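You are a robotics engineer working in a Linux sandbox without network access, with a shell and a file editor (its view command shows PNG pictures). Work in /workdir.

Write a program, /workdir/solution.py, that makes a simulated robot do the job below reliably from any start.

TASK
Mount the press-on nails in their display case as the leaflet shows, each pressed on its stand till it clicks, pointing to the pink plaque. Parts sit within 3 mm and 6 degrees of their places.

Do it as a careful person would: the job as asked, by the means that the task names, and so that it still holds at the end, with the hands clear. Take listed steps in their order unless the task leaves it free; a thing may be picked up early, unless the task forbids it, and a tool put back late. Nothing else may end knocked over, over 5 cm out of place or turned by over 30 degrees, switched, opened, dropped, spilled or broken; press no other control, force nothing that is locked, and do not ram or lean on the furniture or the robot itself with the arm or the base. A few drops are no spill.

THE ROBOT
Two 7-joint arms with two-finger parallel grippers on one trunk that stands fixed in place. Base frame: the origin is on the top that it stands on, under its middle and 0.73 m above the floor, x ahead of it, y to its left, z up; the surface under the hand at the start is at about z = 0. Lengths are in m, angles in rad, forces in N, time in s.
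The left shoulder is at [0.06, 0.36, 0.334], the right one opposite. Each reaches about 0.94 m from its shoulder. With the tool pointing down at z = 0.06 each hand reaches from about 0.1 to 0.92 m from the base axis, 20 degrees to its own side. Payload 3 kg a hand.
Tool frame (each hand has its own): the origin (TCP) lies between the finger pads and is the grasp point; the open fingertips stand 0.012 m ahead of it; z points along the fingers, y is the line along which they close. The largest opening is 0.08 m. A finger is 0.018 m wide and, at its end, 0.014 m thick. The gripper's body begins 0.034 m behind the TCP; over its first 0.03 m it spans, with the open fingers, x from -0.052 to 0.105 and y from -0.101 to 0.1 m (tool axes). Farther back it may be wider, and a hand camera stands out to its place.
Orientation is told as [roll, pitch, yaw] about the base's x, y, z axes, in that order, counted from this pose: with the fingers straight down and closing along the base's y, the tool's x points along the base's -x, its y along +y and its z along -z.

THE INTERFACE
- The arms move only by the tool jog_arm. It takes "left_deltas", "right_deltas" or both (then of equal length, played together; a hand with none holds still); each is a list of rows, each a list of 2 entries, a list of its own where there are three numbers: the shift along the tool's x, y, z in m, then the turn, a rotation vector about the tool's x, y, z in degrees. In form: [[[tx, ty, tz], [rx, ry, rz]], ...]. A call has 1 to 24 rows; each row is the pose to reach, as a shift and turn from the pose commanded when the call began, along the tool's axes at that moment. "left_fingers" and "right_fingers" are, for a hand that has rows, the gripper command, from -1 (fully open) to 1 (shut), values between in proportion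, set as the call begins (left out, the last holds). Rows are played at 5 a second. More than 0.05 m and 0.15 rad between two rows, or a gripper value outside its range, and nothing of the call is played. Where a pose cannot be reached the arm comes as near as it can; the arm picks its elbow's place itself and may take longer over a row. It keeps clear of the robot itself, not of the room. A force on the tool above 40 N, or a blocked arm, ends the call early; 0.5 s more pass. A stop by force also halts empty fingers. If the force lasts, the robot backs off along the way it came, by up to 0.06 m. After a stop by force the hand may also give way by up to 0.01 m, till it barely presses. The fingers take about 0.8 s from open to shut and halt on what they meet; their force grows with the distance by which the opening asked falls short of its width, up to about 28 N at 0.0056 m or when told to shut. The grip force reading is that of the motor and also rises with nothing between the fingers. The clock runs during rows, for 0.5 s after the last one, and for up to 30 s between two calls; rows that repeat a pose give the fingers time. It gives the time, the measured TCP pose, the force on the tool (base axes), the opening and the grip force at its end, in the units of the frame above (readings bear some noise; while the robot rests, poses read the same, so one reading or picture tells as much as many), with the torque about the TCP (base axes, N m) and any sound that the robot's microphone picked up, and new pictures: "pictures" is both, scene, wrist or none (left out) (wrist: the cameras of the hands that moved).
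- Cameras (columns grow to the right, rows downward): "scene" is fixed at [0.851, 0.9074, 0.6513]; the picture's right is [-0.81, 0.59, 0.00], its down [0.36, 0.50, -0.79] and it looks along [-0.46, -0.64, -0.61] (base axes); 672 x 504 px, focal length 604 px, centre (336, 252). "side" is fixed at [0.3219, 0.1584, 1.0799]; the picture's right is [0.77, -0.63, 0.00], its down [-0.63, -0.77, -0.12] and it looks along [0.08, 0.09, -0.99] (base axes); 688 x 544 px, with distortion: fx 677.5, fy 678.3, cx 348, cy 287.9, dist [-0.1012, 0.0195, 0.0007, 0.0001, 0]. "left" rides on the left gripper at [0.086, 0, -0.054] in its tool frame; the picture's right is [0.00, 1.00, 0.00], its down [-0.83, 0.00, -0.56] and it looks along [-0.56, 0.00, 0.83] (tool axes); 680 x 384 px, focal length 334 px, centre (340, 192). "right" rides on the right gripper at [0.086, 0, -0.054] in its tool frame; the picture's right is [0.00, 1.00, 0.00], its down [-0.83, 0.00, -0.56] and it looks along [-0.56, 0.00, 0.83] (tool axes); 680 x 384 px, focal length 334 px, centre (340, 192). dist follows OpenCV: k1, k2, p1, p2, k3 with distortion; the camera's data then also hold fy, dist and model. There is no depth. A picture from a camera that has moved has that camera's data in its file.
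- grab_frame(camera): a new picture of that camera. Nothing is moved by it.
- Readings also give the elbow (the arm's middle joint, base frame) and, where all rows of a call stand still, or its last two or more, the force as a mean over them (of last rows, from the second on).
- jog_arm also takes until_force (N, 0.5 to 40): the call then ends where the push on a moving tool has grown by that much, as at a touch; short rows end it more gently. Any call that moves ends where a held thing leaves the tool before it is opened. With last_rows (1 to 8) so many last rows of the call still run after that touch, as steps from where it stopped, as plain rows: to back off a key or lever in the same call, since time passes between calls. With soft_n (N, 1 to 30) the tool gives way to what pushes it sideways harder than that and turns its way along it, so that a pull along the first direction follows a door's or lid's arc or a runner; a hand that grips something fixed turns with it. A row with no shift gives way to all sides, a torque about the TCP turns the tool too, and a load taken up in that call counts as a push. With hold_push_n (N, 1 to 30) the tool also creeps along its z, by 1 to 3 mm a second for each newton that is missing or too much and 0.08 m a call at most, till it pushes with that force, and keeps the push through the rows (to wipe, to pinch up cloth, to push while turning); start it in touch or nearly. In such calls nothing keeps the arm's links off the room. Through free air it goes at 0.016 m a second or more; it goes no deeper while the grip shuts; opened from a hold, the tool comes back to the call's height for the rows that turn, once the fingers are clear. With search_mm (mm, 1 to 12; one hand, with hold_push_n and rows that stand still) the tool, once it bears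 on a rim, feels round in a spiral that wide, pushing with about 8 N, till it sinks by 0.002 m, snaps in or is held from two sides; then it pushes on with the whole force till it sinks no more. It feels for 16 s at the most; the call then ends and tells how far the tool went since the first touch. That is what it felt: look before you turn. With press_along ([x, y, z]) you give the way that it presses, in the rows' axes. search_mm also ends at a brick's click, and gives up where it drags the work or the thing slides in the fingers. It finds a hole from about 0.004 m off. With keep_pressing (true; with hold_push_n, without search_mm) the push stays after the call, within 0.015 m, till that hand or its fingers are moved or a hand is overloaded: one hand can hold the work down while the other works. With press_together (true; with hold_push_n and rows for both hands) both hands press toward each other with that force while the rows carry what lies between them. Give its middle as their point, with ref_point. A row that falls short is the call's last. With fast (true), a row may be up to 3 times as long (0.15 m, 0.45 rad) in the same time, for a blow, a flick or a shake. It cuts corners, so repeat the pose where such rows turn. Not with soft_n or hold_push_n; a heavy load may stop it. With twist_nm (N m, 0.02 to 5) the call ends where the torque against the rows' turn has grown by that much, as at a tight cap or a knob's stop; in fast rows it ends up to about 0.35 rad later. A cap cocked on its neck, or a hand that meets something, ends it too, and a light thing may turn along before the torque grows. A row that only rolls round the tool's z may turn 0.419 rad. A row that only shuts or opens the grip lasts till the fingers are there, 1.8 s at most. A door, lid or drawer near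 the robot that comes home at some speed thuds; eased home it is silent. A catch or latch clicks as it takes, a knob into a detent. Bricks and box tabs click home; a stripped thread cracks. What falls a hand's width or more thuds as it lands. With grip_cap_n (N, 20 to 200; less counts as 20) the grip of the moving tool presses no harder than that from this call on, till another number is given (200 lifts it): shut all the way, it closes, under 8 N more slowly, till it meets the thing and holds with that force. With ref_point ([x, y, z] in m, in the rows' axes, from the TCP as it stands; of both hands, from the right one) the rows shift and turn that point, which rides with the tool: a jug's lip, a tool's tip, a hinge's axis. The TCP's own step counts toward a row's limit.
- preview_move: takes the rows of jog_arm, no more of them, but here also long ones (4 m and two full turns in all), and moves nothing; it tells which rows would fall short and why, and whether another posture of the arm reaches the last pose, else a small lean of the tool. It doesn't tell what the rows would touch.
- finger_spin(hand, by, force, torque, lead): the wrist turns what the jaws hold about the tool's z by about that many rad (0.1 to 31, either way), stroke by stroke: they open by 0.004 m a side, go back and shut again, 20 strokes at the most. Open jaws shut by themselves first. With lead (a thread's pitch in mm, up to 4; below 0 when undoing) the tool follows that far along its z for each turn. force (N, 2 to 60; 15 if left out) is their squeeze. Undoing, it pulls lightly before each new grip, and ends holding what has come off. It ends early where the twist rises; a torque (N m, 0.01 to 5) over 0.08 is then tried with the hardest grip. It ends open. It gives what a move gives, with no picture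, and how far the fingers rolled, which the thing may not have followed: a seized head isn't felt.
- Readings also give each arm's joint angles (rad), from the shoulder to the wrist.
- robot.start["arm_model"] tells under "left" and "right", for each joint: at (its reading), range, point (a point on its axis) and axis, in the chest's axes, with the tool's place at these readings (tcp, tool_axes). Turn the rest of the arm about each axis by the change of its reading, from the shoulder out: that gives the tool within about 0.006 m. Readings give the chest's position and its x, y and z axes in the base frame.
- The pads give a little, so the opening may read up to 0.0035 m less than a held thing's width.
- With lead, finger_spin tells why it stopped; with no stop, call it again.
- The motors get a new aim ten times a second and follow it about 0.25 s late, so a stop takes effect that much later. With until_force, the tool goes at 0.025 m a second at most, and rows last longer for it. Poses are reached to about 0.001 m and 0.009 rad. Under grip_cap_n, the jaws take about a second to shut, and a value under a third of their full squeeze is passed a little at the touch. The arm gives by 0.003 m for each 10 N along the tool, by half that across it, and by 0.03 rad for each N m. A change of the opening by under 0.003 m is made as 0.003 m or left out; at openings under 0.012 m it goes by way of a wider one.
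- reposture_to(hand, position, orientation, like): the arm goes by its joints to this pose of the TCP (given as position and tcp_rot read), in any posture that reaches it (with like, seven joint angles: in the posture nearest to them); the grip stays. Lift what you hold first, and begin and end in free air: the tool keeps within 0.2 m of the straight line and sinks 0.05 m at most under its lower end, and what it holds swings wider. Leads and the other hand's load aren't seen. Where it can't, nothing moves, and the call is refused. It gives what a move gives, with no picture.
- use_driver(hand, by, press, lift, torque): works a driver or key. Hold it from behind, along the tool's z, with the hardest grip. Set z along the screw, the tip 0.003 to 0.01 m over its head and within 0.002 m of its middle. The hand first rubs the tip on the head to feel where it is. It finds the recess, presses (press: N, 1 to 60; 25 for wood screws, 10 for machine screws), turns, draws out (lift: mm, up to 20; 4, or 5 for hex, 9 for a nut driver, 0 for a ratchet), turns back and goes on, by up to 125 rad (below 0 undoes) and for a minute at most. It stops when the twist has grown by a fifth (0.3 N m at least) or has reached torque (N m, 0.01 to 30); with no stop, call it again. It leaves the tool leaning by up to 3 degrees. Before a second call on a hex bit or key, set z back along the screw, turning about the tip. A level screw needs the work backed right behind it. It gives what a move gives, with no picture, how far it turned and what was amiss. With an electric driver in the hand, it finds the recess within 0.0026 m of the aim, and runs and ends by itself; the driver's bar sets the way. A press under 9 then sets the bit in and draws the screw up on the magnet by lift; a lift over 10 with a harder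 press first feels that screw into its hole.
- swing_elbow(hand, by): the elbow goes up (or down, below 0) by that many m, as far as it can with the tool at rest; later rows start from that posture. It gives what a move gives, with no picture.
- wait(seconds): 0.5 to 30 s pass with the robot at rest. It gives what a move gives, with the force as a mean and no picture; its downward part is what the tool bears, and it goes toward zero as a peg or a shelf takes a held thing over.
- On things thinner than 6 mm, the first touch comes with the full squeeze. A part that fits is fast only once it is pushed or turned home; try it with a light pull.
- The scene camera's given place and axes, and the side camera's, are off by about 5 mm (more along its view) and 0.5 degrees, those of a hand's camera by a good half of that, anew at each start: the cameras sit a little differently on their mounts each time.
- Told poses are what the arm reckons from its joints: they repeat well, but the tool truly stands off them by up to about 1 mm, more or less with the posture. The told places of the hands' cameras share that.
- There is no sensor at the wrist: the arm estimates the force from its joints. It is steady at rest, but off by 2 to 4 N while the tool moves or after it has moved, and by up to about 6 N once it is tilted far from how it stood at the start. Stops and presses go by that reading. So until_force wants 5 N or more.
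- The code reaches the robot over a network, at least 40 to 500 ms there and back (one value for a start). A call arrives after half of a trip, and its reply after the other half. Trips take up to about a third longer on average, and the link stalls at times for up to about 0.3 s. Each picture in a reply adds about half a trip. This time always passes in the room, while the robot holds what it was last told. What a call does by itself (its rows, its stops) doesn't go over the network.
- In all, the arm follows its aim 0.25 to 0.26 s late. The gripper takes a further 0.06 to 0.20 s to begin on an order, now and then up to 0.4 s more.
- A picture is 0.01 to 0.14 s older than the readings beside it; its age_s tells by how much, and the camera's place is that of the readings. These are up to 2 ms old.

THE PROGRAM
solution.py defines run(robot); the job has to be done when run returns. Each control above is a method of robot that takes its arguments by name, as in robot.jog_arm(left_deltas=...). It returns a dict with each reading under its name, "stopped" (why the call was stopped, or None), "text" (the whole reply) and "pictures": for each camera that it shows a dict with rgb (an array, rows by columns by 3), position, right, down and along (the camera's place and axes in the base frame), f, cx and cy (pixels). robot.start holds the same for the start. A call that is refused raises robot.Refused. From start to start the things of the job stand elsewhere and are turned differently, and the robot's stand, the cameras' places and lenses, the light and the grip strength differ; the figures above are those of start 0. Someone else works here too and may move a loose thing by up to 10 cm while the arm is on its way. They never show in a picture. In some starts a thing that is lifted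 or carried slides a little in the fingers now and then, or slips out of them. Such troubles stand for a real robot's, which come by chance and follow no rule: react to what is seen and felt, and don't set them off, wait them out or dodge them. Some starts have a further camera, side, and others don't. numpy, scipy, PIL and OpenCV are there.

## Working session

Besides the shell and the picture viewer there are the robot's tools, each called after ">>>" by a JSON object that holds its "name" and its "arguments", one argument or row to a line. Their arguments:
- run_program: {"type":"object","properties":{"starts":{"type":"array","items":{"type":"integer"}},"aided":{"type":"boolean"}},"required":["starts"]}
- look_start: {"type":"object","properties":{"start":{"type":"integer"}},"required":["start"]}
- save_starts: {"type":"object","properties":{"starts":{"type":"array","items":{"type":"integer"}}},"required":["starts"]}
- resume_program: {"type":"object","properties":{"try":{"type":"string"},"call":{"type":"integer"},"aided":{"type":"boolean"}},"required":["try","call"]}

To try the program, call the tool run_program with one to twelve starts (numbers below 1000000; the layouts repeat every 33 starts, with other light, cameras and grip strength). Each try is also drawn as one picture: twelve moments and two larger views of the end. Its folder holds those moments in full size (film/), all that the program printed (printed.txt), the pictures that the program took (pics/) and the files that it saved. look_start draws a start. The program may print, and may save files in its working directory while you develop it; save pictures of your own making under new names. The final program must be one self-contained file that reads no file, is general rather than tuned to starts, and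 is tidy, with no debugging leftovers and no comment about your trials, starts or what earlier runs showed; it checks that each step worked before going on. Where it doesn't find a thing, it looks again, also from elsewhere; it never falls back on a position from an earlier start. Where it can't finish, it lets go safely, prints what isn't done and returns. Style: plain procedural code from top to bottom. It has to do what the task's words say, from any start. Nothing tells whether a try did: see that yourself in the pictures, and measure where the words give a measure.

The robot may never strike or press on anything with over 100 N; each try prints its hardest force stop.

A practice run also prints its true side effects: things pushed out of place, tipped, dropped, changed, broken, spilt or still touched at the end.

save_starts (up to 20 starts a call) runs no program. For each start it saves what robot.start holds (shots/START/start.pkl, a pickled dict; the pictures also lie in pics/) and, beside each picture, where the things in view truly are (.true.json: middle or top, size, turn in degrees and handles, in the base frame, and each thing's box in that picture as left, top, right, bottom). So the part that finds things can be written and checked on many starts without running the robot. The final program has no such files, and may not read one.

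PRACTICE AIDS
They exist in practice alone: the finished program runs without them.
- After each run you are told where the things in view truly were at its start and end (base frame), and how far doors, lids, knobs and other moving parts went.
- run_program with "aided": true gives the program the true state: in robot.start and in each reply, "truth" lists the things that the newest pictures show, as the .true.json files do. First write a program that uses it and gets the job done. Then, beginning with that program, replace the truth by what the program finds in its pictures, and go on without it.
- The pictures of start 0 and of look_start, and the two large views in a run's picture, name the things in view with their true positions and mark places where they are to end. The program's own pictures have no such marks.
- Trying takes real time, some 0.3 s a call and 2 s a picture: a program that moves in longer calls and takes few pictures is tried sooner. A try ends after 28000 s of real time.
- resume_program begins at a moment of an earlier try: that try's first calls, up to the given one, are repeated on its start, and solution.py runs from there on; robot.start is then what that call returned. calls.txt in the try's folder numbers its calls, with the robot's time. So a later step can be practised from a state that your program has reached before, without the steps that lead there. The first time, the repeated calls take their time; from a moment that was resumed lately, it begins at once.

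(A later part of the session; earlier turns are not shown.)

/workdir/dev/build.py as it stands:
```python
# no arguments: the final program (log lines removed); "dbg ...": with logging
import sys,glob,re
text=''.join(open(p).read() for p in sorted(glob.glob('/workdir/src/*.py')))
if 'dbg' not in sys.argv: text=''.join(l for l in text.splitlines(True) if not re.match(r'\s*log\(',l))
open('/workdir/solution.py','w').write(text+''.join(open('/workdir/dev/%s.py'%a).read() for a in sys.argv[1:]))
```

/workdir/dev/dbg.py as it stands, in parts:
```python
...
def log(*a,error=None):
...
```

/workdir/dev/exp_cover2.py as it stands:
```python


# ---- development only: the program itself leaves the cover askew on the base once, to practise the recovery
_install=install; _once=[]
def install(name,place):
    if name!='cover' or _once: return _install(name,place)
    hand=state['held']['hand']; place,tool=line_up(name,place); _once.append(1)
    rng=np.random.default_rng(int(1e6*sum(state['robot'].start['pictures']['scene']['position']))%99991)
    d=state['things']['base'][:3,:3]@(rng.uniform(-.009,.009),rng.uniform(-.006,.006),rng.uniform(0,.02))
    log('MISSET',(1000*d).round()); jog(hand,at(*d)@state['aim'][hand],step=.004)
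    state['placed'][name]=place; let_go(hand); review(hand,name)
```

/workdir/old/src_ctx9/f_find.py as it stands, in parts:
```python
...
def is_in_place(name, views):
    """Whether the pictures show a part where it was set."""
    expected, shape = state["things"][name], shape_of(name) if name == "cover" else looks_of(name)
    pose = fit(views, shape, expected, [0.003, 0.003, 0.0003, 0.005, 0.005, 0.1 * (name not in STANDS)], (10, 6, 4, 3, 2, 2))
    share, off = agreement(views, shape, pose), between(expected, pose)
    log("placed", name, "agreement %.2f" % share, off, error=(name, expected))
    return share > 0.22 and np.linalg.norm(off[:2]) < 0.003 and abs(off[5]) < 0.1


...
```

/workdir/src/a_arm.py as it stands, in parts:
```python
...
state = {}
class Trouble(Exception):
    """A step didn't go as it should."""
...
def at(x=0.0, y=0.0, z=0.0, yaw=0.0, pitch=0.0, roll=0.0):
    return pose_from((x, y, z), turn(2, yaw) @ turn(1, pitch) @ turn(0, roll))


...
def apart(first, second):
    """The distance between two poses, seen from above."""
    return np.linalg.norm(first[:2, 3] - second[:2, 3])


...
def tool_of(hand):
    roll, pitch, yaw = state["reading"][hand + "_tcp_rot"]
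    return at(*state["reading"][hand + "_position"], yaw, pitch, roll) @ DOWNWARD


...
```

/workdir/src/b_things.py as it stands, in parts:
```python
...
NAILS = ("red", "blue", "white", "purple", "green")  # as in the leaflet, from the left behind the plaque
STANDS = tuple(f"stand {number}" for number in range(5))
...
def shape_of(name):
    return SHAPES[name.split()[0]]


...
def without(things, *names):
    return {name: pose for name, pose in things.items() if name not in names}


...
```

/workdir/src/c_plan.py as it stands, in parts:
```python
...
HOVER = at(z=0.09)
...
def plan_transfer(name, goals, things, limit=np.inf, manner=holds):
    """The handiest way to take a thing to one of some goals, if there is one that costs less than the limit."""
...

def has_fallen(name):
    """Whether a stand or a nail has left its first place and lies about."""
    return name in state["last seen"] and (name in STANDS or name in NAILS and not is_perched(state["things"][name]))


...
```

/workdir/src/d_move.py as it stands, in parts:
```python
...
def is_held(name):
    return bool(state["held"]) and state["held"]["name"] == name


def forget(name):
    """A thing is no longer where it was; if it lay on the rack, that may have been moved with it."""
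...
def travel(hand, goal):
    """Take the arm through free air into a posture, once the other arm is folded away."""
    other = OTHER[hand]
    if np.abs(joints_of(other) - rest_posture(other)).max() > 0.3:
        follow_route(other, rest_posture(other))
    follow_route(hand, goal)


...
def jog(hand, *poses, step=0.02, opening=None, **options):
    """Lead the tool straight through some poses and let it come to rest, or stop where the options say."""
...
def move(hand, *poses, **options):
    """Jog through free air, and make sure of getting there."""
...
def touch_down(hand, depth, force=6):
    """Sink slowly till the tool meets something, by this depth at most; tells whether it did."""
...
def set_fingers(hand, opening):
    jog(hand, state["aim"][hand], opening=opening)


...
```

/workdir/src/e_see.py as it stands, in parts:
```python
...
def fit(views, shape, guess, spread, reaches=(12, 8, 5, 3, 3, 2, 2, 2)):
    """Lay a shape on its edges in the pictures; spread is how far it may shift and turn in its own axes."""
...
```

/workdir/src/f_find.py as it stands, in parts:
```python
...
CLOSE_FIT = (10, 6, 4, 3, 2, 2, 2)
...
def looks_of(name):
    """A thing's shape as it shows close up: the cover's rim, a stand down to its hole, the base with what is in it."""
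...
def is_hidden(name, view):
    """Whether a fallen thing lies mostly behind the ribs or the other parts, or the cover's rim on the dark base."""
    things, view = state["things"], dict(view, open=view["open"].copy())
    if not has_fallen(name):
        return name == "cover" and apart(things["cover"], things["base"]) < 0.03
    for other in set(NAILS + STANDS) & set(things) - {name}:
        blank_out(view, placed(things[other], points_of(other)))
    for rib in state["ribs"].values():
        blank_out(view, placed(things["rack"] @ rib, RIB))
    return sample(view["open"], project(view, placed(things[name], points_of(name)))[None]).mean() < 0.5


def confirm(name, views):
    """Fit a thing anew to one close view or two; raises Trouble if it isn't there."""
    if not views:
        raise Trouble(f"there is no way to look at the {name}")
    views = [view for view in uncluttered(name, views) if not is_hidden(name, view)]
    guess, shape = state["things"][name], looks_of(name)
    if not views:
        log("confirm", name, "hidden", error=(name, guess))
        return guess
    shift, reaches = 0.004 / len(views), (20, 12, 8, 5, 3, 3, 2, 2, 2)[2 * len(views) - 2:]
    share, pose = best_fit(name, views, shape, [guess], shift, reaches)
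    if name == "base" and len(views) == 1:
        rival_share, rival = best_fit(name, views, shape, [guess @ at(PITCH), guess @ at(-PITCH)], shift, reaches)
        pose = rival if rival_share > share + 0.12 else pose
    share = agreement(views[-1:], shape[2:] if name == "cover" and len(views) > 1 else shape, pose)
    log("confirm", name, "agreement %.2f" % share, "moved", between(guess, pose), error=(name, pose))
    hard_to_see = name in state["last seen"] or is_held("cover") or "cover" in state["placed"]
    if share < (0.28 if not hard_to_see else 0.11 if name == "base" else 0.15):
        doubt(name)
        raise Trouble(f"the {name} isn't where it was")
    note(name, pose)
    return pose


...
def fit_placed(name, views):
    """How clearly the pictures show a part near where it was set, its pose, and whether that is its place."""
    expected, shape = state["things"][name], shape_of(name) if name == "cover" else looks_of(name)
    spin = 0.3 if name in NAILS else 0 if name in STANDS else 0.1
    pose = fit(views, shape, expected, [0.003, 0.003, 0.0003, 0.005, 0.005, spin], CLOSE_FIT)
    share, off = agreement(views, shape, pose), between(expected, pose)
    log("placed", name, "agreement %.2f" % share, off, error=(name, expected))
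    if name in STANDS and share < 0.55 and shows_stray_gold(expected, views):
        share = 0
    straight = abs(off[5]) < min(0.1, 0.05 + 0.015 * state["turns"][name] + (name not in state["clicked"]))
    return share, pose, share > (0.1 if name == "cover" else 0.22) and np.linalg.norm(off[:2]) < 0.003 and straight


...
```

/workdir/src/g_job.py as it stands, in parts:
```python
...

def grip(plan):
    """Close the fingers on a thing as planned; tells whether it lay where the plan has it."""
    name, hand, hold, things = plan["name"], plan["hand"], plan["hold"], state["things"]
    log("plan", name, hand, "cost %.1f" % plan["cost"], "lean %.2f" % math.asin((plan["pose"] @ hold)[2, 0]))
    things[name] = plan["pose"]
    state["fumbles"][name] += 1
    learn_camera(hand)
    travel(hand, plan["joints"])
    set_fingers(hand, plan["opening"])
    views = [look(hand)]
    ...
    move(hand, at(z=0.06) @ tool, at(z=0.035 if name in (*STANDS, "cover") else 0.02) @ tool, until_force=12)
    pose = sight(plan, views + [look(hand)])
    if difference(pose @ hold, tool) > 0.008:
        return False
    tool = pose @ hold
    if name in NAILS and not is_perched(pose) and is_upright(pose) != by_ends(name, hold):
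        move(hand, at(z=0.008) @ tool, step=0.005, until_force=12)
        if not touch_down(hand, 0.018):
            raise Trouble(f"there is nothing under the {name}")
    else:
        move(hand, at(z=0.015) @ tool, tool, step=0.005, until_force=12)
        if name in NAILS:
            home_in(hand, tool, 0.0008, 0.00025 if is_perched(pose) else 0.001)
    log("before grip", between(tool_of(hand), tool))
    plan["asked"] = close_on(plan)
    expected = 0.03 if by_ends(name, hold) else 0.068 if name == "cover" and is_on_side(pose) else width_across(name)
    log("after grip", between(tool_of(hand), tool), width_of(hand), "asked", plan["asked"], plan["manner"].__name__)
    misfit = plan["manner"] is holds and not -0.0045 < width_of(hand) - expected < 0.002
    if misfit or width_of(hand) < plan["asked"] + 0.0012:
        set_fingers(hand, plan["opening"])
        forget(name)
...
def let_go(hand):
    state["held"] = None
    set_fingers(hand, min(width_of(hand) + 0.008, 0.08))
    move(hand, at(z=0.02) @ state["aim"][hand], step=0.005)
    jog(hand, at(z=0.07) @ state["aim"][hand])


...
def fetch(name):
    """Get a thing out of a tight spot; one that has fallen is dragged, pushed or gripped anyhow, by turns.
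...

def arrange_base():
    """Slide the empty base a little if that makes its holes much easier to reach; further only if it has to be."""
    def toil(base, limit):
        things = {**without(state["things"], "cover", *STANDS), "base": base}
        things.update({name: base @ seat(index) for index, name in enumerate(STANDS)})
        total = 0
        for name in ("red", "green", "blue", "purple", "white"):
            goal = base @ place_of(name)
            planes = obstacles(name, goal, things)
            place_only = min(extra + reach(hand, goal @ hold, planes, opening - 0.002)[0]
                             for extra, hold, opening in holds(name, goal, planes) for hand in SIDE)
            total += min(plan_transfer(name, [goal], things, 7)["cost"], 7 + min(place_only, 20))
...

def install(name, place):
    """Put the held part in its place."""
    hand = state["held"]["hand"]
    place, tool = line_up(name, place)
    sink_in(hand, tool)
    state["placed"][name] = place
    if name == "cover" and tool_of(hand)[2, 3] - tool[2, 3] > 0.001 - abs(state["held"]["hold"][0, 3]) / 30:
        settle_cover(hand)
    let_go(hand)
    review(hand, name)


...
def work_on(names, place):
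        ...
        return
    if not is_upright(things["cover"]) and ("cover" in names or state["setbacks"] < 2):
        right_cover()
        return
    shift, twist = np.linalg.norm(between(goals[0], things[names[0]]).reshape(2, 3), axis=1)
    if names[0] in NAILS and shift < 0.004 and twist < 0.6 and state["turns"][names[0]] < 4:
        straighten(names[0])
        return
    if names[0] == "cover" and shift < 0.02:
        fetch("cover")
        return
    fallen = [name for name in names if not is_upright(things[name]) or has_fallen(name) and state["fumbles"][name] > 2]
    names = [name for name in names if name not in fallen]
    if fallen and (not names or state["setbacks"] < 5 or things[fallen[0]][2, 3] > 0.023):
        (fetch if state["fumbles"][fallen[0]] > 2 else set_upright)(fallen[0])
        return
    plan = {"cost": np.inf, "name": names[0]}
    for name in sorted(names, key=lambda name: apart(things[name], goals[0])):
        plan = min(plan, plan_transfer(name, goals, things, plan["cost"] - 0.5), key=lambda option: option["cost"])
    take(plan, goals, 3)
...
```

View /tmp/v.png

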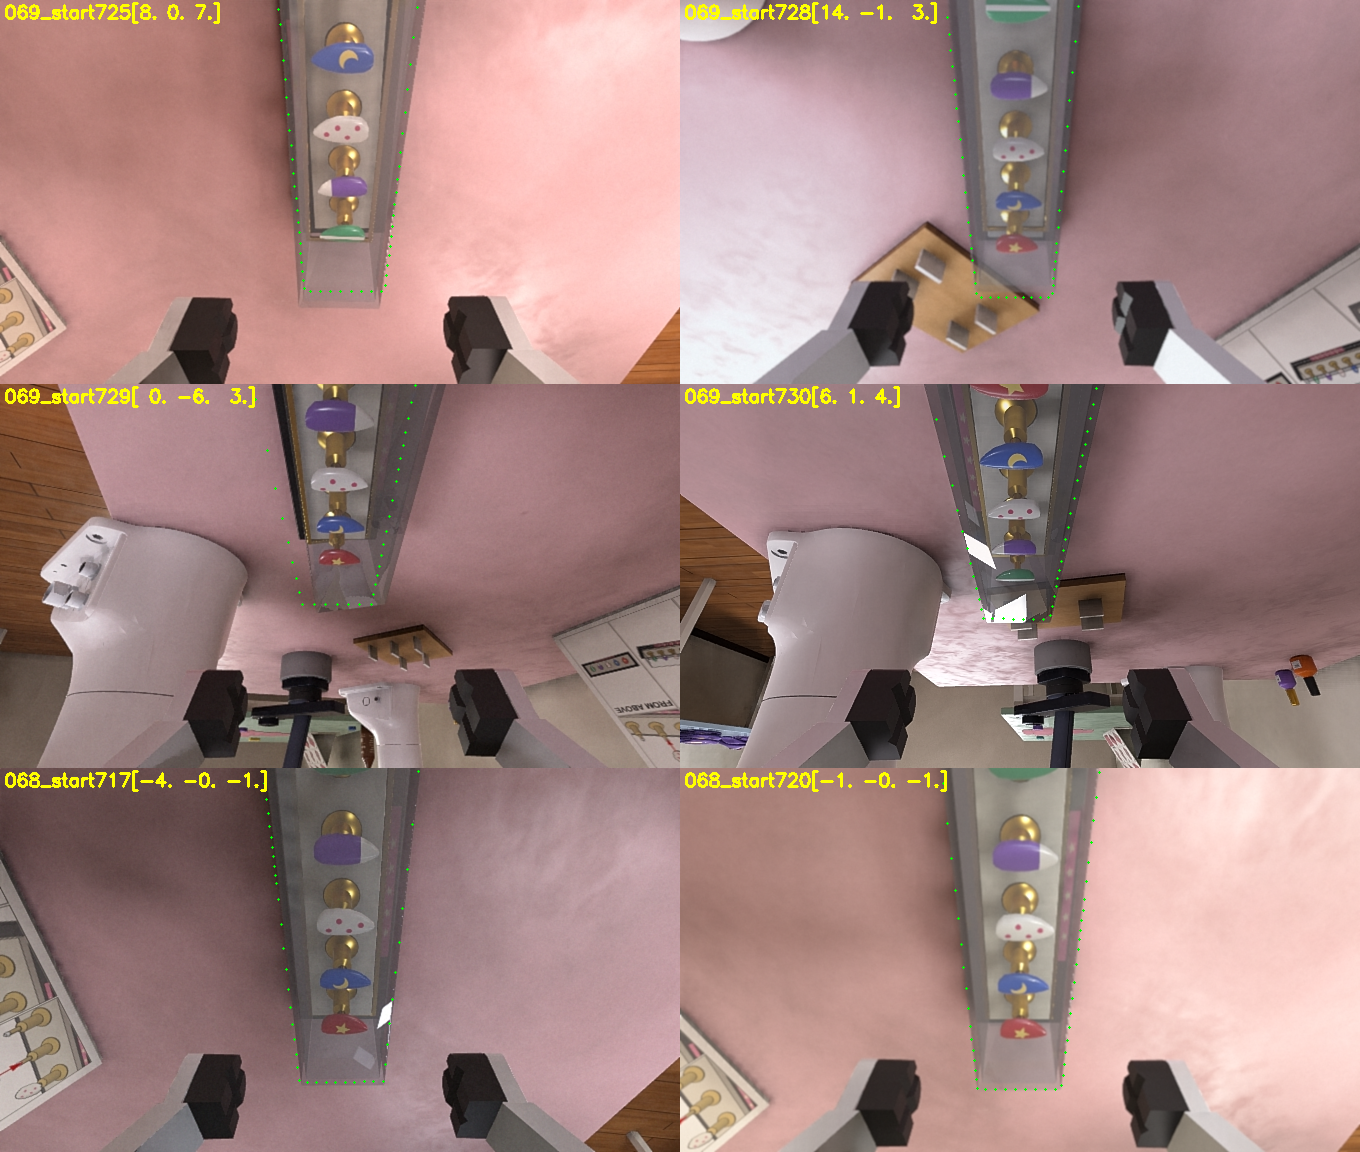

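```bash
cd /workdir; grep -n "def apart" -A3 src/a_arm.py; cat > /tmp/e7.py <<'EOF'
import sys
sys.path.insert(0,'/workdir/dev'); from ed import *
sub(C,'''def has_fallen(name):
''','''def is_covered():
    """Whether the cover is on the base or over it."""
    return "cover" in state["things"] and apart(state["things"]["cover"], state["things"]["base"]) < 0.04


def has_fallen(name):
''')
sub(F,'''name == "cover" and apart(things["cover"], things["base"]) < 0.03''','''name == "cover" and is_covered()''')
sub(F,'''name in state["last seen"] or is_held("cover") or "cover" in state["placed"]''','''name in state["last seen"] or is_held("cover")''')
sub(F,'''    expected, shape = state["things"][name], shape_of(name) if name == "cover" else looks_of(name)
    spin = 0.3 if name in NAILS else 0 if name in STANDS else 0.1
    pose = fit(views, shape, expected, [0.003, 0.003, 0.0003, 0.005, 0.005, spin], CLOSE_FIT)
''','''    expected, shape = state["things"][name], looks_of(name)
    pose = fit(views, shape, expected, [0.003, 0.003, 0.0003, 0.005, 0.005, 0.3 * (name in NAILS)], CLOSE_FIT)
''')
sub(F,'''share > (0.1 if name == "cover" else 0.22) and np''','''share > 0.22 and np''')
sub(G,'''def grip(plan):
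''','''def straddle(hand, tool):
    """Feel the way down on both sides of a cover that sits askew on the base, and push it to the middle."""
    set_fingers(hand, 0.08)
    for aside in (0, 0.017, -0.017):
        move(hand, at(z=0.006) @ state["aim"][hand], at(z=0.038) @ tool @ at(y=aside))
        if not touch_down(hand, 0.031, 5):
            move(hand, at(z=0.007) @ tool, tool, step=0.002, until_force=12)
            return
    forget("cover")
    raise Trouble("the fingers don't get round the cover")


def grip(plan):
''')
sub(G,'''            raise Trouble(f"there is nothing under the {name}")
    else:
''','''            raise Trouble(f"there is nothing under the {name}")
    elif name == "cover" and is_covered():
        straddle(hand, tool)
    else:
''')
sub(G,'''def install(name, place):
''','''def feel_height(plan):
    """How much higher than planned the fingertips meet something; a first stop may be a false one."""
    hand, tool = plan["hand"], plan["pose"] @ plan["hold"]
    travel(hand, plan["joints"])
    set_fingers(hand, plan["opening"])
    jog(hand, at(z=0.013) @ tool, until_force=8)
    for _ in range(2):
        touched = touch_down(hand, state["aim"][hand][2, 3] - tool[2, 3] + 0.007, 5)
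        height = tool_of(hand)[2, 3] - tool[2, 3]
        log("felt", "%.1f" % (1000 * height), touched, hand, "cost %.1f" % plan["cost"])
        if height < 0.0035:
            break
    jog(hand, at(z=0.01) @ state["aim"][hand], HOVER @ tool)
    return height if touched else min(height, 0)


def check_cover():
    """Touch the cover over the two outer nails: where its rim rides on the lining, it stands too high."""
    things = without(state["things"], "cover")
    for name in (NAILS[0], NAILS[-1]):
        things[name] = at(z=0.02) @ things[name]
        plan = plan_transfer(name, [things[name]], things, 30, touches)
        height = feel_height(plan) if plan["cost"] < np.inf else 0
        if height < -0.0045:
            forget("cover")
            raise Trouble("the cover isn't on the base")
        if height > 0.0035:
            del state["placed"]["cover"]
            raise Trouble("the cover rides on the lining")


def install(name, place):
''')
sub(G,'''    let_go(hand)
    review(hand, name)


def review''','''    let_go(hand)
    if name == "cover":
        check_cover()
    else:
        review(hand, name)


def review''')
sub(G,'''    if names[0] == "cover" and shift < 0.02:
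        fetch("cover")
        return
''','')
sub(G,'''                arrange_base()
            elif state''','''                arrange_base()
            elif is_covered() and not state["held"]:
                fetch("cover")
            elif state''')
EOF
python3 /tmp/e7.py; sed -i 's/let_go(hand); review(hand,name)/let_go(hand); check_cover()/' dev/exp_cover2.py; python3 dev/build.py dbg exp_cover2; awk 'length>120' src/*.py | grep -v '^ *log(' | head; grep -n "MISSET" -B30 runs/069_start732/log.txt | grep -E "plan cover" ; sed -n '/def plan_transfer/,/return best/p' src/c_plan.py | head -3
```

```text
65:def apart(first, second):
66-    """The distance between two poses, seen from above."""
67-    return np.linalg.norm(first[:2, 3] - second[:2, 3])
68-
def plan_transfer(name, goals, things, limit=np.inf, manner=holds):
    """The handiest way to take a thing to one of some goals, if there is one that costs less than the limit."""
    planes = obstacles(name, goals[0], things)
```

```bash
cd /workdir; wc -l src/*.py; cat src/g_job.py
```

```text
   207 src/a_arm.py
   166 src/b_things.py
   389 src/c_plan.py
   192 src/d_move.py
   250 src/e_see.py
   379 src/f_find.py
   603 src/g_job.py
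  2186 total


# ---------------------------------------------------------------- handling things

def close_on(plan):
    """Shut the fingers and give the opening asked; on a nail no further than needed, lest they ride up on it."""
    name, hand = plan["name"], plan["hand"]
    least = END_GRIP if by_ends(name, plan["hold"]) else width_across(name) - 0.007 if name in NAILS else 0
    stepwise = name in NAILS and plan["manner"] is rough_holds
    for asked in [*np.arange(width_of(hand) - 0.011, least + 0.003, -0.0035)] * stepwise + [least]:
        set_fingers(hand, asked)
        if width_of(hand) > asked + 0.0012:
            break
    return asked


def sight(plan, views):
    """Where a thing is that is about to be gripped; of a nail's poses that are gripped alike, the planned one."""
    name, pose = plan["name"], confirm(plan["name"], views)
    if name in NAILS and (plan["manner"] is rough_holds or not is_upright(pose)):
        same = rivals(name, pose) if plan["manner"] is rough_holds else turned(pose, 2)
        note(name, min(same, key=lambda rival: difference(rival, plan["pose"])))
    return state["things"][name]


def straddle(hand, tool):
    """Feel the way down on both sides of a cover that sits askew on the base, and push it to the middle."""
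    set_fingers(hand, 0.08)
    for aside in (0, 0.017, -0.017):
        move(hand, at(z=0.006) @ state["aim"][hand], at(z=0.038) @ tool @ at(y=aside))
        if not touch_down(hand, 0.031, 5):
            move(hand, at(z=0.007) @ tool, tool, step=0.002, until_force=12)
            return
    forget("cover")
    raise Trouble("the fingers don't get round the cover")


def grip(plan):
    """Close the fingers on a thing as planned; tells whether it lay where the plan has it."""
    name, hand, hold, things = plan["name"], plan["hand"], plan["hold"], state["things"]
    log("plan", name, hand, "cost %.1f" % plan["cost"], "lean %.2f" % math.asin((plan["pose"] @ hold)[2, 0]))
    things[name] = plan["pose"]
    state["fumbles"][name] += 1
    learn_camera(hand)
    travel(hand, plan["joints"])
    set_fingers(hand, plan["opening"])
    views = [look(hand)]
    tool = sight(plan, views) @ hold
    if difference(tool, plan["pose"] @ hold) > 0.015:
        return False
    move(hand, at(z=0.06) @ tool, at(z=0.035 if name in (*STANDS, "cover") else 0.02) @ tool, until_force=12)
    pose = sight(plan, views + [look(hand)])
    if difference(pose @ hold, tool) > 0.008:
        return False
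    tool = pose @ hold
    if name in NAILS and not is_perched(pose) and is_upright(pose) != by_ends(name, hold):
        move(hand, at(z=0.008) @ tool, step=0.005, until_force=12)
        if not touch_down(hand, 0.018):
            raise Trouble(f"there is nothing under the {name}")
    elif name == "cover" and is_covered():
        straddle(hand, tool)
    else:
        move(hand, at(z=0.015) @ tool, tool, step=0.005, until_force=12)
        if name in NAILS:
            home_in(hand, tool, 0.0008, 0.00025 if is_perched(pose) else 0.001)
    log("before grip", between(tool_of(hand), tool))
    plan["asked"] = close_on(plan)
    expected = 0.03 if by_ends(name, hold) else 0.068 if name == "cover" and is_on_side(pose) else width_across(name)
    log("after grip", between(tool_of(hand), tool), width_of(hand), "asked", plan["asked"], plan["manner"].__name__)
    misfit = plan["manner"] is holds and not -0.0045 < width_of(hand) - expected < 0.002
    if misfit or width_of(hand) < plan["asked"] + 0.0012:
        set_fingers(hand, plan["opening"])
        forget(name)
        raise Trouble(f"the fingers didn't get the {name}")
    state["fumbles"][name] = 0
    return True


def pick(plan, tries=0):
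    """Take a thing up, for so many tries at its place in the base; tells whether it is in the hand."""
    name, hand, things = plan["name"], plan["hand"], state["things"]
    if not grip(plan):
        return False
    hold = inverse(things[name]) @ tool_of(hand)
    hold = hold @ at(y=inverse(hold)[1, 3])
    state["held"] = {"hand": hand, "name": name, "opening": plan["opening"], "hold": hold, "as taken": hold,
                     "rest": things[name], "tries": tries, "asked": plan["asked"], "width": width_of(hand)}
    aim = state["aim"][hand]
    move(hand, at(z=0.012) @ aim, step=0.004)
    jog(hand, HOVER @ aim)
    return True


def carry(goals):
    """Bring the held thing above the handiest of some goals, and give that goal."""
    held = state["held"]
    planes = obstacles(held["name"], goals[0], state["things"])
    _, joints, goal = cheapest(held["hand"], goals, held["hold"], planes, held["opening"] - 0.002)
    log("carry cost %.1f" % _)
    if joints is None:
        held["tries"] = 0
        raise Trouble(f"the place for the {held['name']} is out of reach")
    travel(held["hand"], joints)
    return goal


def let_go(hand):
    state["held"] = None
    set_fingers(hand, min(width_of(hand) + 0.008, 0.08))
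    move(hand, at(z=0.02) @ state["aim"][hand], step=0.005)
    jog(hand, at(z=0.07) @ state["aim"][hand])


def table_goals(name, posture, turns=12):
    """Poses in which a thing can be left on the table in some posture, clear of the other things."""
    planes = solids(without(state["things"], name))
    goals = [goal for spot in free_spots(name, 0.14 if name == "cover" else 0.07)
             for goal in turned(spot @ grounded(name, posture), turns)]
    gaps = [clearance(placed(goal, points_of(name)) * (1, 1, 0) + (0, 0, 0.005), planes) for goal in goals]
    return [goal for goal, gap in zip(goals, gaps) if gap >= min(0.02, max(gaps) - 0.003)]


def lower(goals):
    """Bring the held thing down onto the table at the handiest of some goals, and give that goal."""
    held, goal = state["held"], carry(goals)
    move(held["hand"], at(z=0.05) @ goal @ held["hold"], until_force=12)
    if not touch_down(held["hand"], 0.028):
        touch_down(held["hand"], 0.03)
    return goal


def set_down(goals=None):
    """Leave the held thing on the table, as it was taken if no goals are given, and look at it anew."""
    held = state["held"]
    state["things"][held["name"]] = lower(goals or table_goals(held["name"], held["rest"]))
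    state["held"] = None
    forget(held["name"])
    let_go(held["hand"])


def hand_over():
    """Pass the held nail to the other hand, which takes it from its top side."""
    held = state["held"]
    hand, other, name = held["hand"], OTHER[held["hand"]], held["name"]
    giving, waiting, ends = plan_meeting(hand, name, held["hold"])
    set_fingers(other, END_OPENING)
    travel(hand, giving)
    follow_route(other, waiting)
    check_hold(look(hand))
    tool = state["things"][name] @ ends
    try:
        move(other, tool @ at(z=-0.03), tool, step=0.01, until_force=12)
        set_fingers(other, END_GRIP)
        log("hand over", between(tool_of(other), tool), width_of(other))
        if not END_GRIP + 0.0007 < width_of(other) < 0.03:
            raise Trouble(f"the {other} hand didn't get the {name} nail")
        state["held"] = dict(held, hand=other, hold=ends, opening=END_OPENING, rest=np.eye(4),
                             asked=END_GRIP, width=width_of(other))
    finally:
        empty = OTHER[state["held"]["hand"]] if state["held"] else other
        set_fingers(empty, width_of(empty) + 0.012)
        jog(empty, state["aim"][empty] @ at(z=-0.09))


def drag(plan):
    """Move a lying thing along with the fingertips, set on it or behind it; the cover is rolled onto its rim."""
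    name, hand = plan["name"], plan["hand"]
    log("plan", plan["manner"].__name__, name, hand, "cost %.1f" % plan["cost"], "lean %.2f" % math.asin((plan["pose"] @ plan["hold"])[2, 0]))
    learn_camera(hand)
    travel(hand, plan["joints"])
    set_fingers(hand, 0.05)
    off = (confirm(name, [look(hand)]) - plan["pose"])[:2, 3]
    if plan["manner"] is shoves and np.linalg.norm(off) > 0.005:
        return
    tool = at(*off * (plan["manner"] is not shoves)) @ plan["pose"] @ plan["hold"]
    shift = plan["goal"] @ inverse(plan["pose"])
    forget(name)
    set_fingers(hand, plan["opening"])
    move(hand, at(z=0.05) @ tool, at(z=0.008) @ tool, until_force=12)
    if plan["manner"] is shoves:
        move(hand, tool, step=0.002, until_force=6)
        jog(hand, shift @ tool, step=0.004, until_force=6)
    elif plan["manner"] is rolls:
        touch_down(hand, 0.014, 5)
        path = roll_path(plan["pose"], math.atan2(shift[1, 3], shift[0, 3]))
        jog(hand, *(step @ state["aim"][hand] for step in path), step=0.007, until_force=30)
    elif touch_down(hand, 0.014, 5) and tool_of(hand)[2, 3] < tool[2, 3] + 0.003:
        jog(hand, shift @ state["aim"][hand], step=0.004, hold_push_n=6, press_along=(-tool[2, :3]).tolist())
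    state["last seen"][name] = at(*(tool_of(hand) - tool)[:2, 3]) @ plan["pose"]
    jog(hand, at(z=0.02) @ state["aim"][hand], step=0.005)


def sweep_out(name, plan):
    """Set the held cover over a lying thing that no hand can reach, and draw the thing out with it."""
    hand = plan["hand"]
    lower([plan["goal"]])
    log("plan sweep", name, "cost %.1f" % plan["cost"], state["things"][name][:2, 3], plan["end"][:2, 3], "cover z", state["things"]["cover"][2, 3])
    state["things"][name], eased = plan["end"], at(z=0.001) @ state["aim"][hand]
    jog(hand, eased, plan["pull"] @ eased, step=0.007, until_force=12)
    jog(hand, at(z=0.05) @ state["aim"][hand], step=0.005)
    rise(hand, 0.16)
    set_down()
    forget(name)


def fetch(name):
    """Get a thing out of a tight spot; one that has fallen is dragged, pushed or gripped anyhow, by turns.

    Where none of that can be done, it may be a mistake of sight; if it is seen there again, it is swept out."""
    things, state["fumbles"][name] = state["things"], 0
    manners = [rough_holds, shoves] if has_fallen(name) else [holds]
    if name in STANDS and is_upright(things[name]):
        del manners[1:]
    elif name in NAILS and things[name][2, 3] < 0.008:
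        manners.insert(0, rubs)
    state["fetches"][name] += 1
    for manner in np.roll(manners, 1 - state["fetches"][name]):
        goals = ways_out(name) if manner is rubs else table_goals(name, things[name])
        plan = plan_transfer(name, goals, things, manner=manner)
        if plan["cost"] > 12 and make_way(name, goals, plan["cost"], manner):
            return
        if plan["cost"] < np.inf:
            state["failed"].append((plan["hand"], HOVER @ plan["pose"] @ plan["hold"]))
            if manner in (rubs, shoves):
                drag(plan)
            elif pick(plan):
                set_down()
            return
    if mistakes(name, things[name]) and things[name][2, 3] < 0.012:
        plan = plan_sweep(name)
    if plan["cost"] == np.inf:
        doubt(name)
        raise Trouble(f"the {name} is out of reach")
    if pick(plan):
        sweep_out(name, plan)


def take(plan, goals, tries):
    """Pick a thing up as planned or, if that is awkward, do what makes it easier; tells whether it is in the hand."""
    if plan["cost"] > (5 if tries else 9) and make_way(plan["name"], goals, plan["cost"]):
        return False
    if plan["cost"] == np.inf:
        fetch(plan["name"])
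        return False
    return pick(plan, tries)


def set_upright(name):
    """Turn a fallen nail over between the hands, or raise a fallen stand so far that it tips onto its foot."""
    goals = table_goals(name, at(pitch=0.42) if name in STANDS else state["things"][name])
    if not take(plan_transfer(name, goals, state["things"]), goals, 0):
        return
    if name in NAILS:
        hand_over()
    set_down(goals if name in STANDS else None)


def right_cover():
    """Roll the toppled cover toward its rim, once it lies where that can be done."""
    here = [state["things"]["cover"]]
    plan = plan_transfer("cover", here, state["things"], manner=rolls)
    if plan["cost"] > 7 and make_way("cover", here, plan["cost"], rolls):
        return
    if plan["cost"] == np.inf:
        doubt("cover")
        raise Trouble("there is no room to right the cover")
    drag(plan)


def slide(plan):
    """Slide the base or the rack over the table."""
    name, hand = plan["name"], plan["hand"]
    if not grip(plan):
        return
    change, before, start = plan["goal"] @ inverse(state["things"][name]), tool_of(hand), state["aim"][hand]
    end = pose_from((*(change @ start)[:2, 3], start[2, 3]), turn(2, yaw_of(change)) @ start[:3, :3])
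    jog(hand, end, step=max(0.007, apart(start, end) / 22), until_force=15)
    state["things"].update(moved_to(name, tool_of(hand) @ inverse(before) @ state["things"][name]))
    let_go(hand)


def make_way(name, goals, cost, manner=holds):
    """Move the cover, the rack or the thing itself, if that makes its way to the goals easier; tells whether it did."""
    things, best, limit, changes = state["things"], None, min(cost, 30), []
    if name in NAILS and is_on_rib(things[name]) and free_ribs():
        changes.append(("rack", small_shifts("rack")))
    if name != "cover" and plan_transfer(name, goals, without(things, "cover"), limit - 1, manner)["cost"] < limit:
        changes.append(("cover", table_goals("cover", things["cover"])))
    if manner in (holds, rolls):
        changes.append((name, table_goals(name, things[name], 1 if len(alike(name, things[name])) > 2 else 6)))
    for mover, poses in changes:
        handling, weight = 3 if mover in NAILS else 1, 1 if mover == name else 1 / 3
        for pose in poses:
            after = plan_transfer(name, goals, moved_to(mover, pose), limit - handling, manner)["cost"] + handling
            if after < limit:
                plan = plan_transfer(mover, alike(mover, pose), things, (limit - after) / weight)
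                if plan["cost"] < np.inf:
                    best, limit = plan, after + weight * plan["cost"]
    log("make way", name, "%.1f -> %.1f" % (cost, limit), best and best["name"])
    if best and best["name"] == "rack":
        slide(best)
    elif best and pick(best):
        set_down(alike(best["name"], best["goal"]))
    return best is not None


def arrange_base():
    """Slide the empty base a little if that makes its holes much easier to reach; further only if it has to be."""
    def toil(base, limit):
        things = {**without(state["things"], "cover", *STANDS), "base": base}
        things.update({name: base @ seat(index) for index, name in enumerate(STANDS)})
        total = 0
        for name in ("red", "green", "blue", "purple", "white"):
            goal = base @ place_of(name)
            planes = obstacles(name, goal, things)
            place_only = min(extra + reach(hand, goal @ hold, planes, opening - 0.002)[0]
                             for extra, hold, opening in holds(name, goal, planes) for hand in SIDE)
            total += min(plan_transfer(name, [goal], things, 7)["cost"], 7 + min(place_only, 20))
            total += min(plan_transfer(name, [goal], {**things, name: goal}, 10, touches)["cost"], 10)
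            if total > limit:
                break
        return total

    things = state["things"]
    best, limit = None, toil(things["base"], np.inf) - 5
    log("base awkwardness %.1f" % (limit + 5))
    for distance, bearable in ((0.04, 12), (0.09, 65)):
        for pose in small_shifts("base", distance) if limit > bearable else []:
            after = toil(pose, limit)
            if after < limit:
                plan = plan_transfer("base", [pose], things, 3 * (limit - after))
                if plan["cost"] < np.inf:
                    best, limit = plan, after + plan["cost"] / 3
    log("base then %.1f" % limit, best is not None)
    if best:
        slide(best)
    state["base arranged"] = not best or difference(things["base"], best["goal"]) < 0.01


# ---------------------------------------------------------------- the job

def line_up(name, place):
    """Bring the held part just above its place; gives the place and the tool's pose for it."""
    held, things = state["held"], state["things"]
    hand = held["hand"]
    goal = carry(alike(name, things["base"] @ place))
    place, planned = inverse(things["base"]) @ goal, goal @ held["hold"]
    views = [look(hand)]
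    check_hold(views[0])
    tool = confirm("base", views) @ place @ held["hold"]
    if difference(tool, planned) > 0.02:
        raise Trouble("the base or the hold isn't as planned")
    move(hand, at(z=0.07) @ tool, at(z=0.058 if name == "cover" else 0.025) @ tool, until_force=12)
    views.append(look(hand))
    check_hold(views[1])
    tool = confirm("base", views) @ place @ held["hold"]
    if name == "cover":
        move(hand, at(z=0.055) @ tool, at(z=0.016) @ tool, step=0.005, until_force=8)
    move(hand, at(z=0.017) @ tool, at(z=0.0105) @ tool, step=0.004, until_force=8)
    home_in(hand, at(z=0.0105) @ tool, 0.0004, 0.0004)
    return place, tool


def sink_in(hand, tool):
    """Lower the held part till it rests in its place; where it lands on an edge, try a little aside."""
    name, above = state["held"]["name"], state["aim"][hand]
    shifts = sorted(itertools.product(range(-4, 5), (-1, 0, 1)), key=lambda shift: math.hypot(0.6 * shift[0], shift[1]))
    for shift in shifts[:19 if name == "cover" else 11 if name in STANDS or name in state["clicked"] else 1]:
        if any(shift):
            aside = at(*turn(2, yaw_of(tool)) @ (*shift, 0) * 0.001) @ above
            move(hand, above, at(z=0.003) @ aside, aside, step=0.003)
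        if not touch_down(hand, 0.0145, 5) and name in NAILS and tool_of(hand)[2, 3] < tool[2, 3] - 0.0025:
            forget(stand_in(NAILS.index(name)))
            raise Trouble(f"there is no stand under the {name} nail")
        log("lowered", shift, between(tool_of(hand), tool))
        if tool_of(hand)[2, 3] < tool[2, 3] + 0.0032:
            return
    state["held"]["tries"] -= 1
    raise Trouble(f"the {name} doesn't go in")


def settle_cover(hand):
    """One end of the cover may still ride on the lining, so ease it along both ways and let it sink each time."""
    middle, lengthwise = at(z=0.001) @ state["aim"][hand], state["things"]["base"][:3, 0]
    state["held"] = None
    for shift in (0.0045, -0.0045):
        set_fingers(hand, width_across("cover") + 0.006)
        set_fingers(hand, 0)
        jog(hand, at(z=0.001) @ state["aim"][hand], at(*shift * lengthwise) @ middle, step=0.002, until_force=15)
        jog(hand, tool_of(hand))


def feel_height(plan):
    """How much higher than planned the fingertips meet something; a first stop may be a false one."""
    hand, tool = plan["hand"], plan["pose"] @ plan["hold"]
    travel(hand, plan["joints"])
    set_fingers(hand, plan["opening"])
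    jog(hand, at(z=0.013) @ tool, until_force=8)
    for _ in range(2):
        touched = touch_down(hand, state["aim"][hand][2, 3] - tool[2, 3] + 0.007, 5)
        height = tool_of(hand)[2, 3] - tool[2, 3]
        log("felt", "%.1f" % (1000 * height), touched, hand, "cost %.1f" % plan["cost"])
        if height < 0.0035:
            break
    jog(hand, at(z=0.01) @ state["aim"][hand], HOVER @ tool)
    return height if touched else min(height, 0)


def check_cover():
    """Touch the cover over the two outer nails: where its rim rides on the lining, it stands too high."""
    things = without(state["things"], "cover")
    for name in (NAILS[0], NAILS[-1]):
        things[name] = at(z=0.02) @ things[name]
        plan = plan_transfer(name, [things[name]], things, 30, touches)
        height = feel_height(plan) if plan["cost"] < np.inf else 0
        if height < -0.0045:
            forget("cover")
            raise Trouble("the cover isn't on the base")
        if height > 0.0035:
            del state["placed"]["cover"]
            raise Trouble("the cover rides on the lining")


def install(name, place):
    """Put the held part in its place."""
    hand = state["held"]["hand"]
    place, tool = line_up(name, place)
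    sink_in(hand, tool)
    state["placed"][name] = place
    if name == "cover" and tool_of(hand)[2, 3] - tool[2, 3] > 0.001 - abs(state["held"]["hold"][0, 3]) / 30:
        settle_cover(hand)
    let_go(hand)
    if name == "cover":
        check_cover()
    else:
        review(hand, name)


def review(hand, name):
    """Look at the base and at the part that was just set in it."""
    note("base", state["things"]["base"])
    views = [look(hand)]
    confirm("base", views)
    check_placed(name, views)


def press_on(name):
    """Press a nail onto its stand with the shut fingertips, harder and harder, till it clicks."""
    things = state["things"]
    plan = plan_transfer(name, [things[name]], things, manner=touches)
    if plan["cost"] > 12 and make_way(name, [things[name]], plan["cost"], touches):
        return
    if plan["cost"] == np.inf:
        raise Trouble(f"the {name} nail is out of reach")
    hand = plan["hand"]
    log("press plan", name, hand, "cost %.1f" % plan["cost"], "lean %.2f" % math.asin(plan["hold"][2, 0]), "yaw %.0f" % math.degrees(yaw_of(plan["hold"])))
    learn_camera(hand)
    travel(hand, plan["joints"])
    set_fingers(hand, plan["opening"])
    tool = confirm("base", [look(hand)]) @ place_of(name) @ plan["hold"]
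    move(hand, at(z=0.05) @ tool, at(z=0.01) @ tool, until_force=8)
    home_in(hand, at(z=0.01) @ tool, 0.0006, 0.0008)
    touch_down(hand, 0.014, 5)
    touching = aim = state["aim"][hand]
    while name not in state["clicked"] and aim[2, 3] > touching[2, 3] - 0.025:
        aim = at(*0.8 * (touching - tool_of(hand))[:2, 3], -0.0022) @ aim
        reply = jog(hand, aim)
        log("press", between(tool_of(hand), tool), state["reading"][hand + "_wrist_force"], name in state["clicked"])
        gave_way = (tool_of(hand) @ inverse(plan["hold"]))[2, 3] < ON_STAND - 0.004
        if gave_way or reply["stopped"] or reply[hand + "_wrist_force"][2] >= 31:
            break
    jog(hand, touching, at(z=0.01) @ touching, step=0.004)
    jog(hand, HOVER @ touching)
    set_fingers(hand, 0.03)
    review(hand, name)
    if name not in state["clicked"]:
        del state["placed"][name]
        raise Trouble(f"the {name} nail didn't click")
    state["inspected"] &= name != NAILS[-1]


def straighten(name):
    """Turn a nail that sits crooked on its stand, without lifting it."""
    plan = plan_transfer(name, [state["things"]["base"] @ place_of(name)], state["things"])
    state["turns"][name] += 1
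    log("straighten", name, "%.1f" % plan["cost"])
    if plan["cost"] < np.inf:
        slide(plan)
    state["placed"][name], state["inspected"] = place_of(name), False


def steps_left():
    """The leaflet's steps that aren't done: what each is called, the parts that would do, and their place."""
    loose = [name for name in STANDS if name not in state["placed"]]
    mounted = state["clicked"] & set(state["placed"])
    steps = [(f"stand in hole {index + 1}", loose, seat(index)) for index in range(5) if stand_in(index) is None]
    steps += [(f"{name} nail", [name], place_of(name)) for name in NAILS if name not in mounted]
    return steps if "cover" in state["placed"] else steps + [("cover", ["cover"], place_of("cover"))]


def work_on(names, place):
    """Do the next thing that brings one of these parts to a place in the base."""
    things, held = state["things"], state["held"]
    goals = alike(names[0], things["base"] @ place)
    if held:
        if held["name"] in names and held["tries"] > 0:
            install(held["name"], place)
        else:
            set_down()
        return
    if names[0] in state["placed"]:
        press_on(names[0])
        return
    if not is_upright(things["cover"]) and ("cover" in names or state["setbacks"] < 2):
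        right_cover()
        return
    shift, twist = np.linalg.norm(between(goals[0], things[names[0]]).reshape(2, 3), axis=1)
    if names[0] in NAILS and shift < 0.004 and twist < 0.6 and state["turns"][names[0]] < 4:
        straighten(names[0])
        return
    fallen = [name for name in names if not is_upright(things[name]) or has_fallen(name) and state["fumbles"][name] > 2]
    names = [name for name in names if name not in fallen]
    if fallen and (not names or state["setbacks"] < 5 or things[fallen[0]][2, 3] > 0.023):
        (fetch if state["fumbles"][fallen[0]] > 2 else set_upright)(fallen[0])
        return
    plan = {"cost": np.inf, "name": names[0]}
    for name in sorted(names, key=lambda name: apart(things[name], goals[0])):
        plan = min(plan, plan_transfer(name, goals, things, plan["cost"] - 0.5), key=lambda option: option["cost"])
    take(plan, goals, 3)


def back_off():
    """Bring the hands up into free air."""
    for hand in SIDE:
        rise(hand, 0.16 if is_held("cover") else 0.12)


def begin(robot):
    """The hands start over the work, so the wall is on the side away from them."""
    side = 1 if robot.start["left_position"][1] + robot.start["right_position"][1] > 0 else -1
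    state.update({"robot": robot, "reading": dict(robot.start), "near": "left" if side > 0 else "right",
                  "along": np.array([1, side, 0]) / math.sqrt(2), "inward": np.array([1, -side, 0]) / math.sqrt(2),
                  "things": {}, "last seen": {}, "home": {}, "placed": {}, "held": None, "clicked": set(),
                  "ribs": {}, "base arranged": False, "inspected": True, "rng": np.random.default_rng(0),
                  "mistaken": [], "failed": [], "setbacks": 0,
                  **{kind: collections.Counter() for kind in ("fumbles", "fetches", "turns", "askew")},
                  "mount": {hand: CAMERA for hand in SIDE}, "calibrated": set(),
                  "table tint": {hand: np.float32([0.22, 0.03, 4.8]) for hand in SIDE}})
    state["aim"] = {hand: tool_of(hand) for hand in SIDE}


def finish():
    """Leave the hands empty and clear of everything."""
    try:
        back_off()
        if state["held"]:
            set_down()
    except (Trouble, state["robot"].Refused) as trouble:
        print(trouble)
    if state["held"]:
        hand = state["held"]["hand"]
        state["held"] = None
        for _ in range(int(tool_of(hand)[2, 3] / 0.03) + 1):
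            if jog(hand, at(z=-0.03) @ state["aim"][hand], step=0.002, until_force=6)["stopped"]:
                break
        set_fingers(hand, min(width_of(hand) + 0.008, 0.08))
    for hand in SIDE:
        rise(hand, 0.2)


def run(robot):
    begin(robot)
    for hand in SIDE:
        rise(hand, 0.34)
    effort = {}
    while steps_left():
        step, names, place = steps_left()[0]
        if step not in effort:
            state["setbacks"] = 0
        effort[step] = effort.get(step, 0) + 1
        if effort[step] > 70:
            break
        try:
            back_off()
            find_missing()
            if not state["base arranged"]:
                arrange_base()
            elif is_covered() and not state["held"]:
                fetch("cover")
            elif state["placed"] and not state["inspected"] and not state["held"]:
                inspect_base()
            else:
                work_on(names, place)
        except (Trouble, robot.Refused) as trouble:
            print(f"{step}: {trouble}")
            log("TROUBLE", step, trouble)
            state["setbacks"] += 1
            if state["held"]:
                state["held"]["tries"] -= 1
            effort[step] += 16 if str(trouble).startswith("can't find") else 1
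    finish()
    if steps_left():
        print("Not done: " + ", ".join(step for step, _, _ in steps_left()))
```

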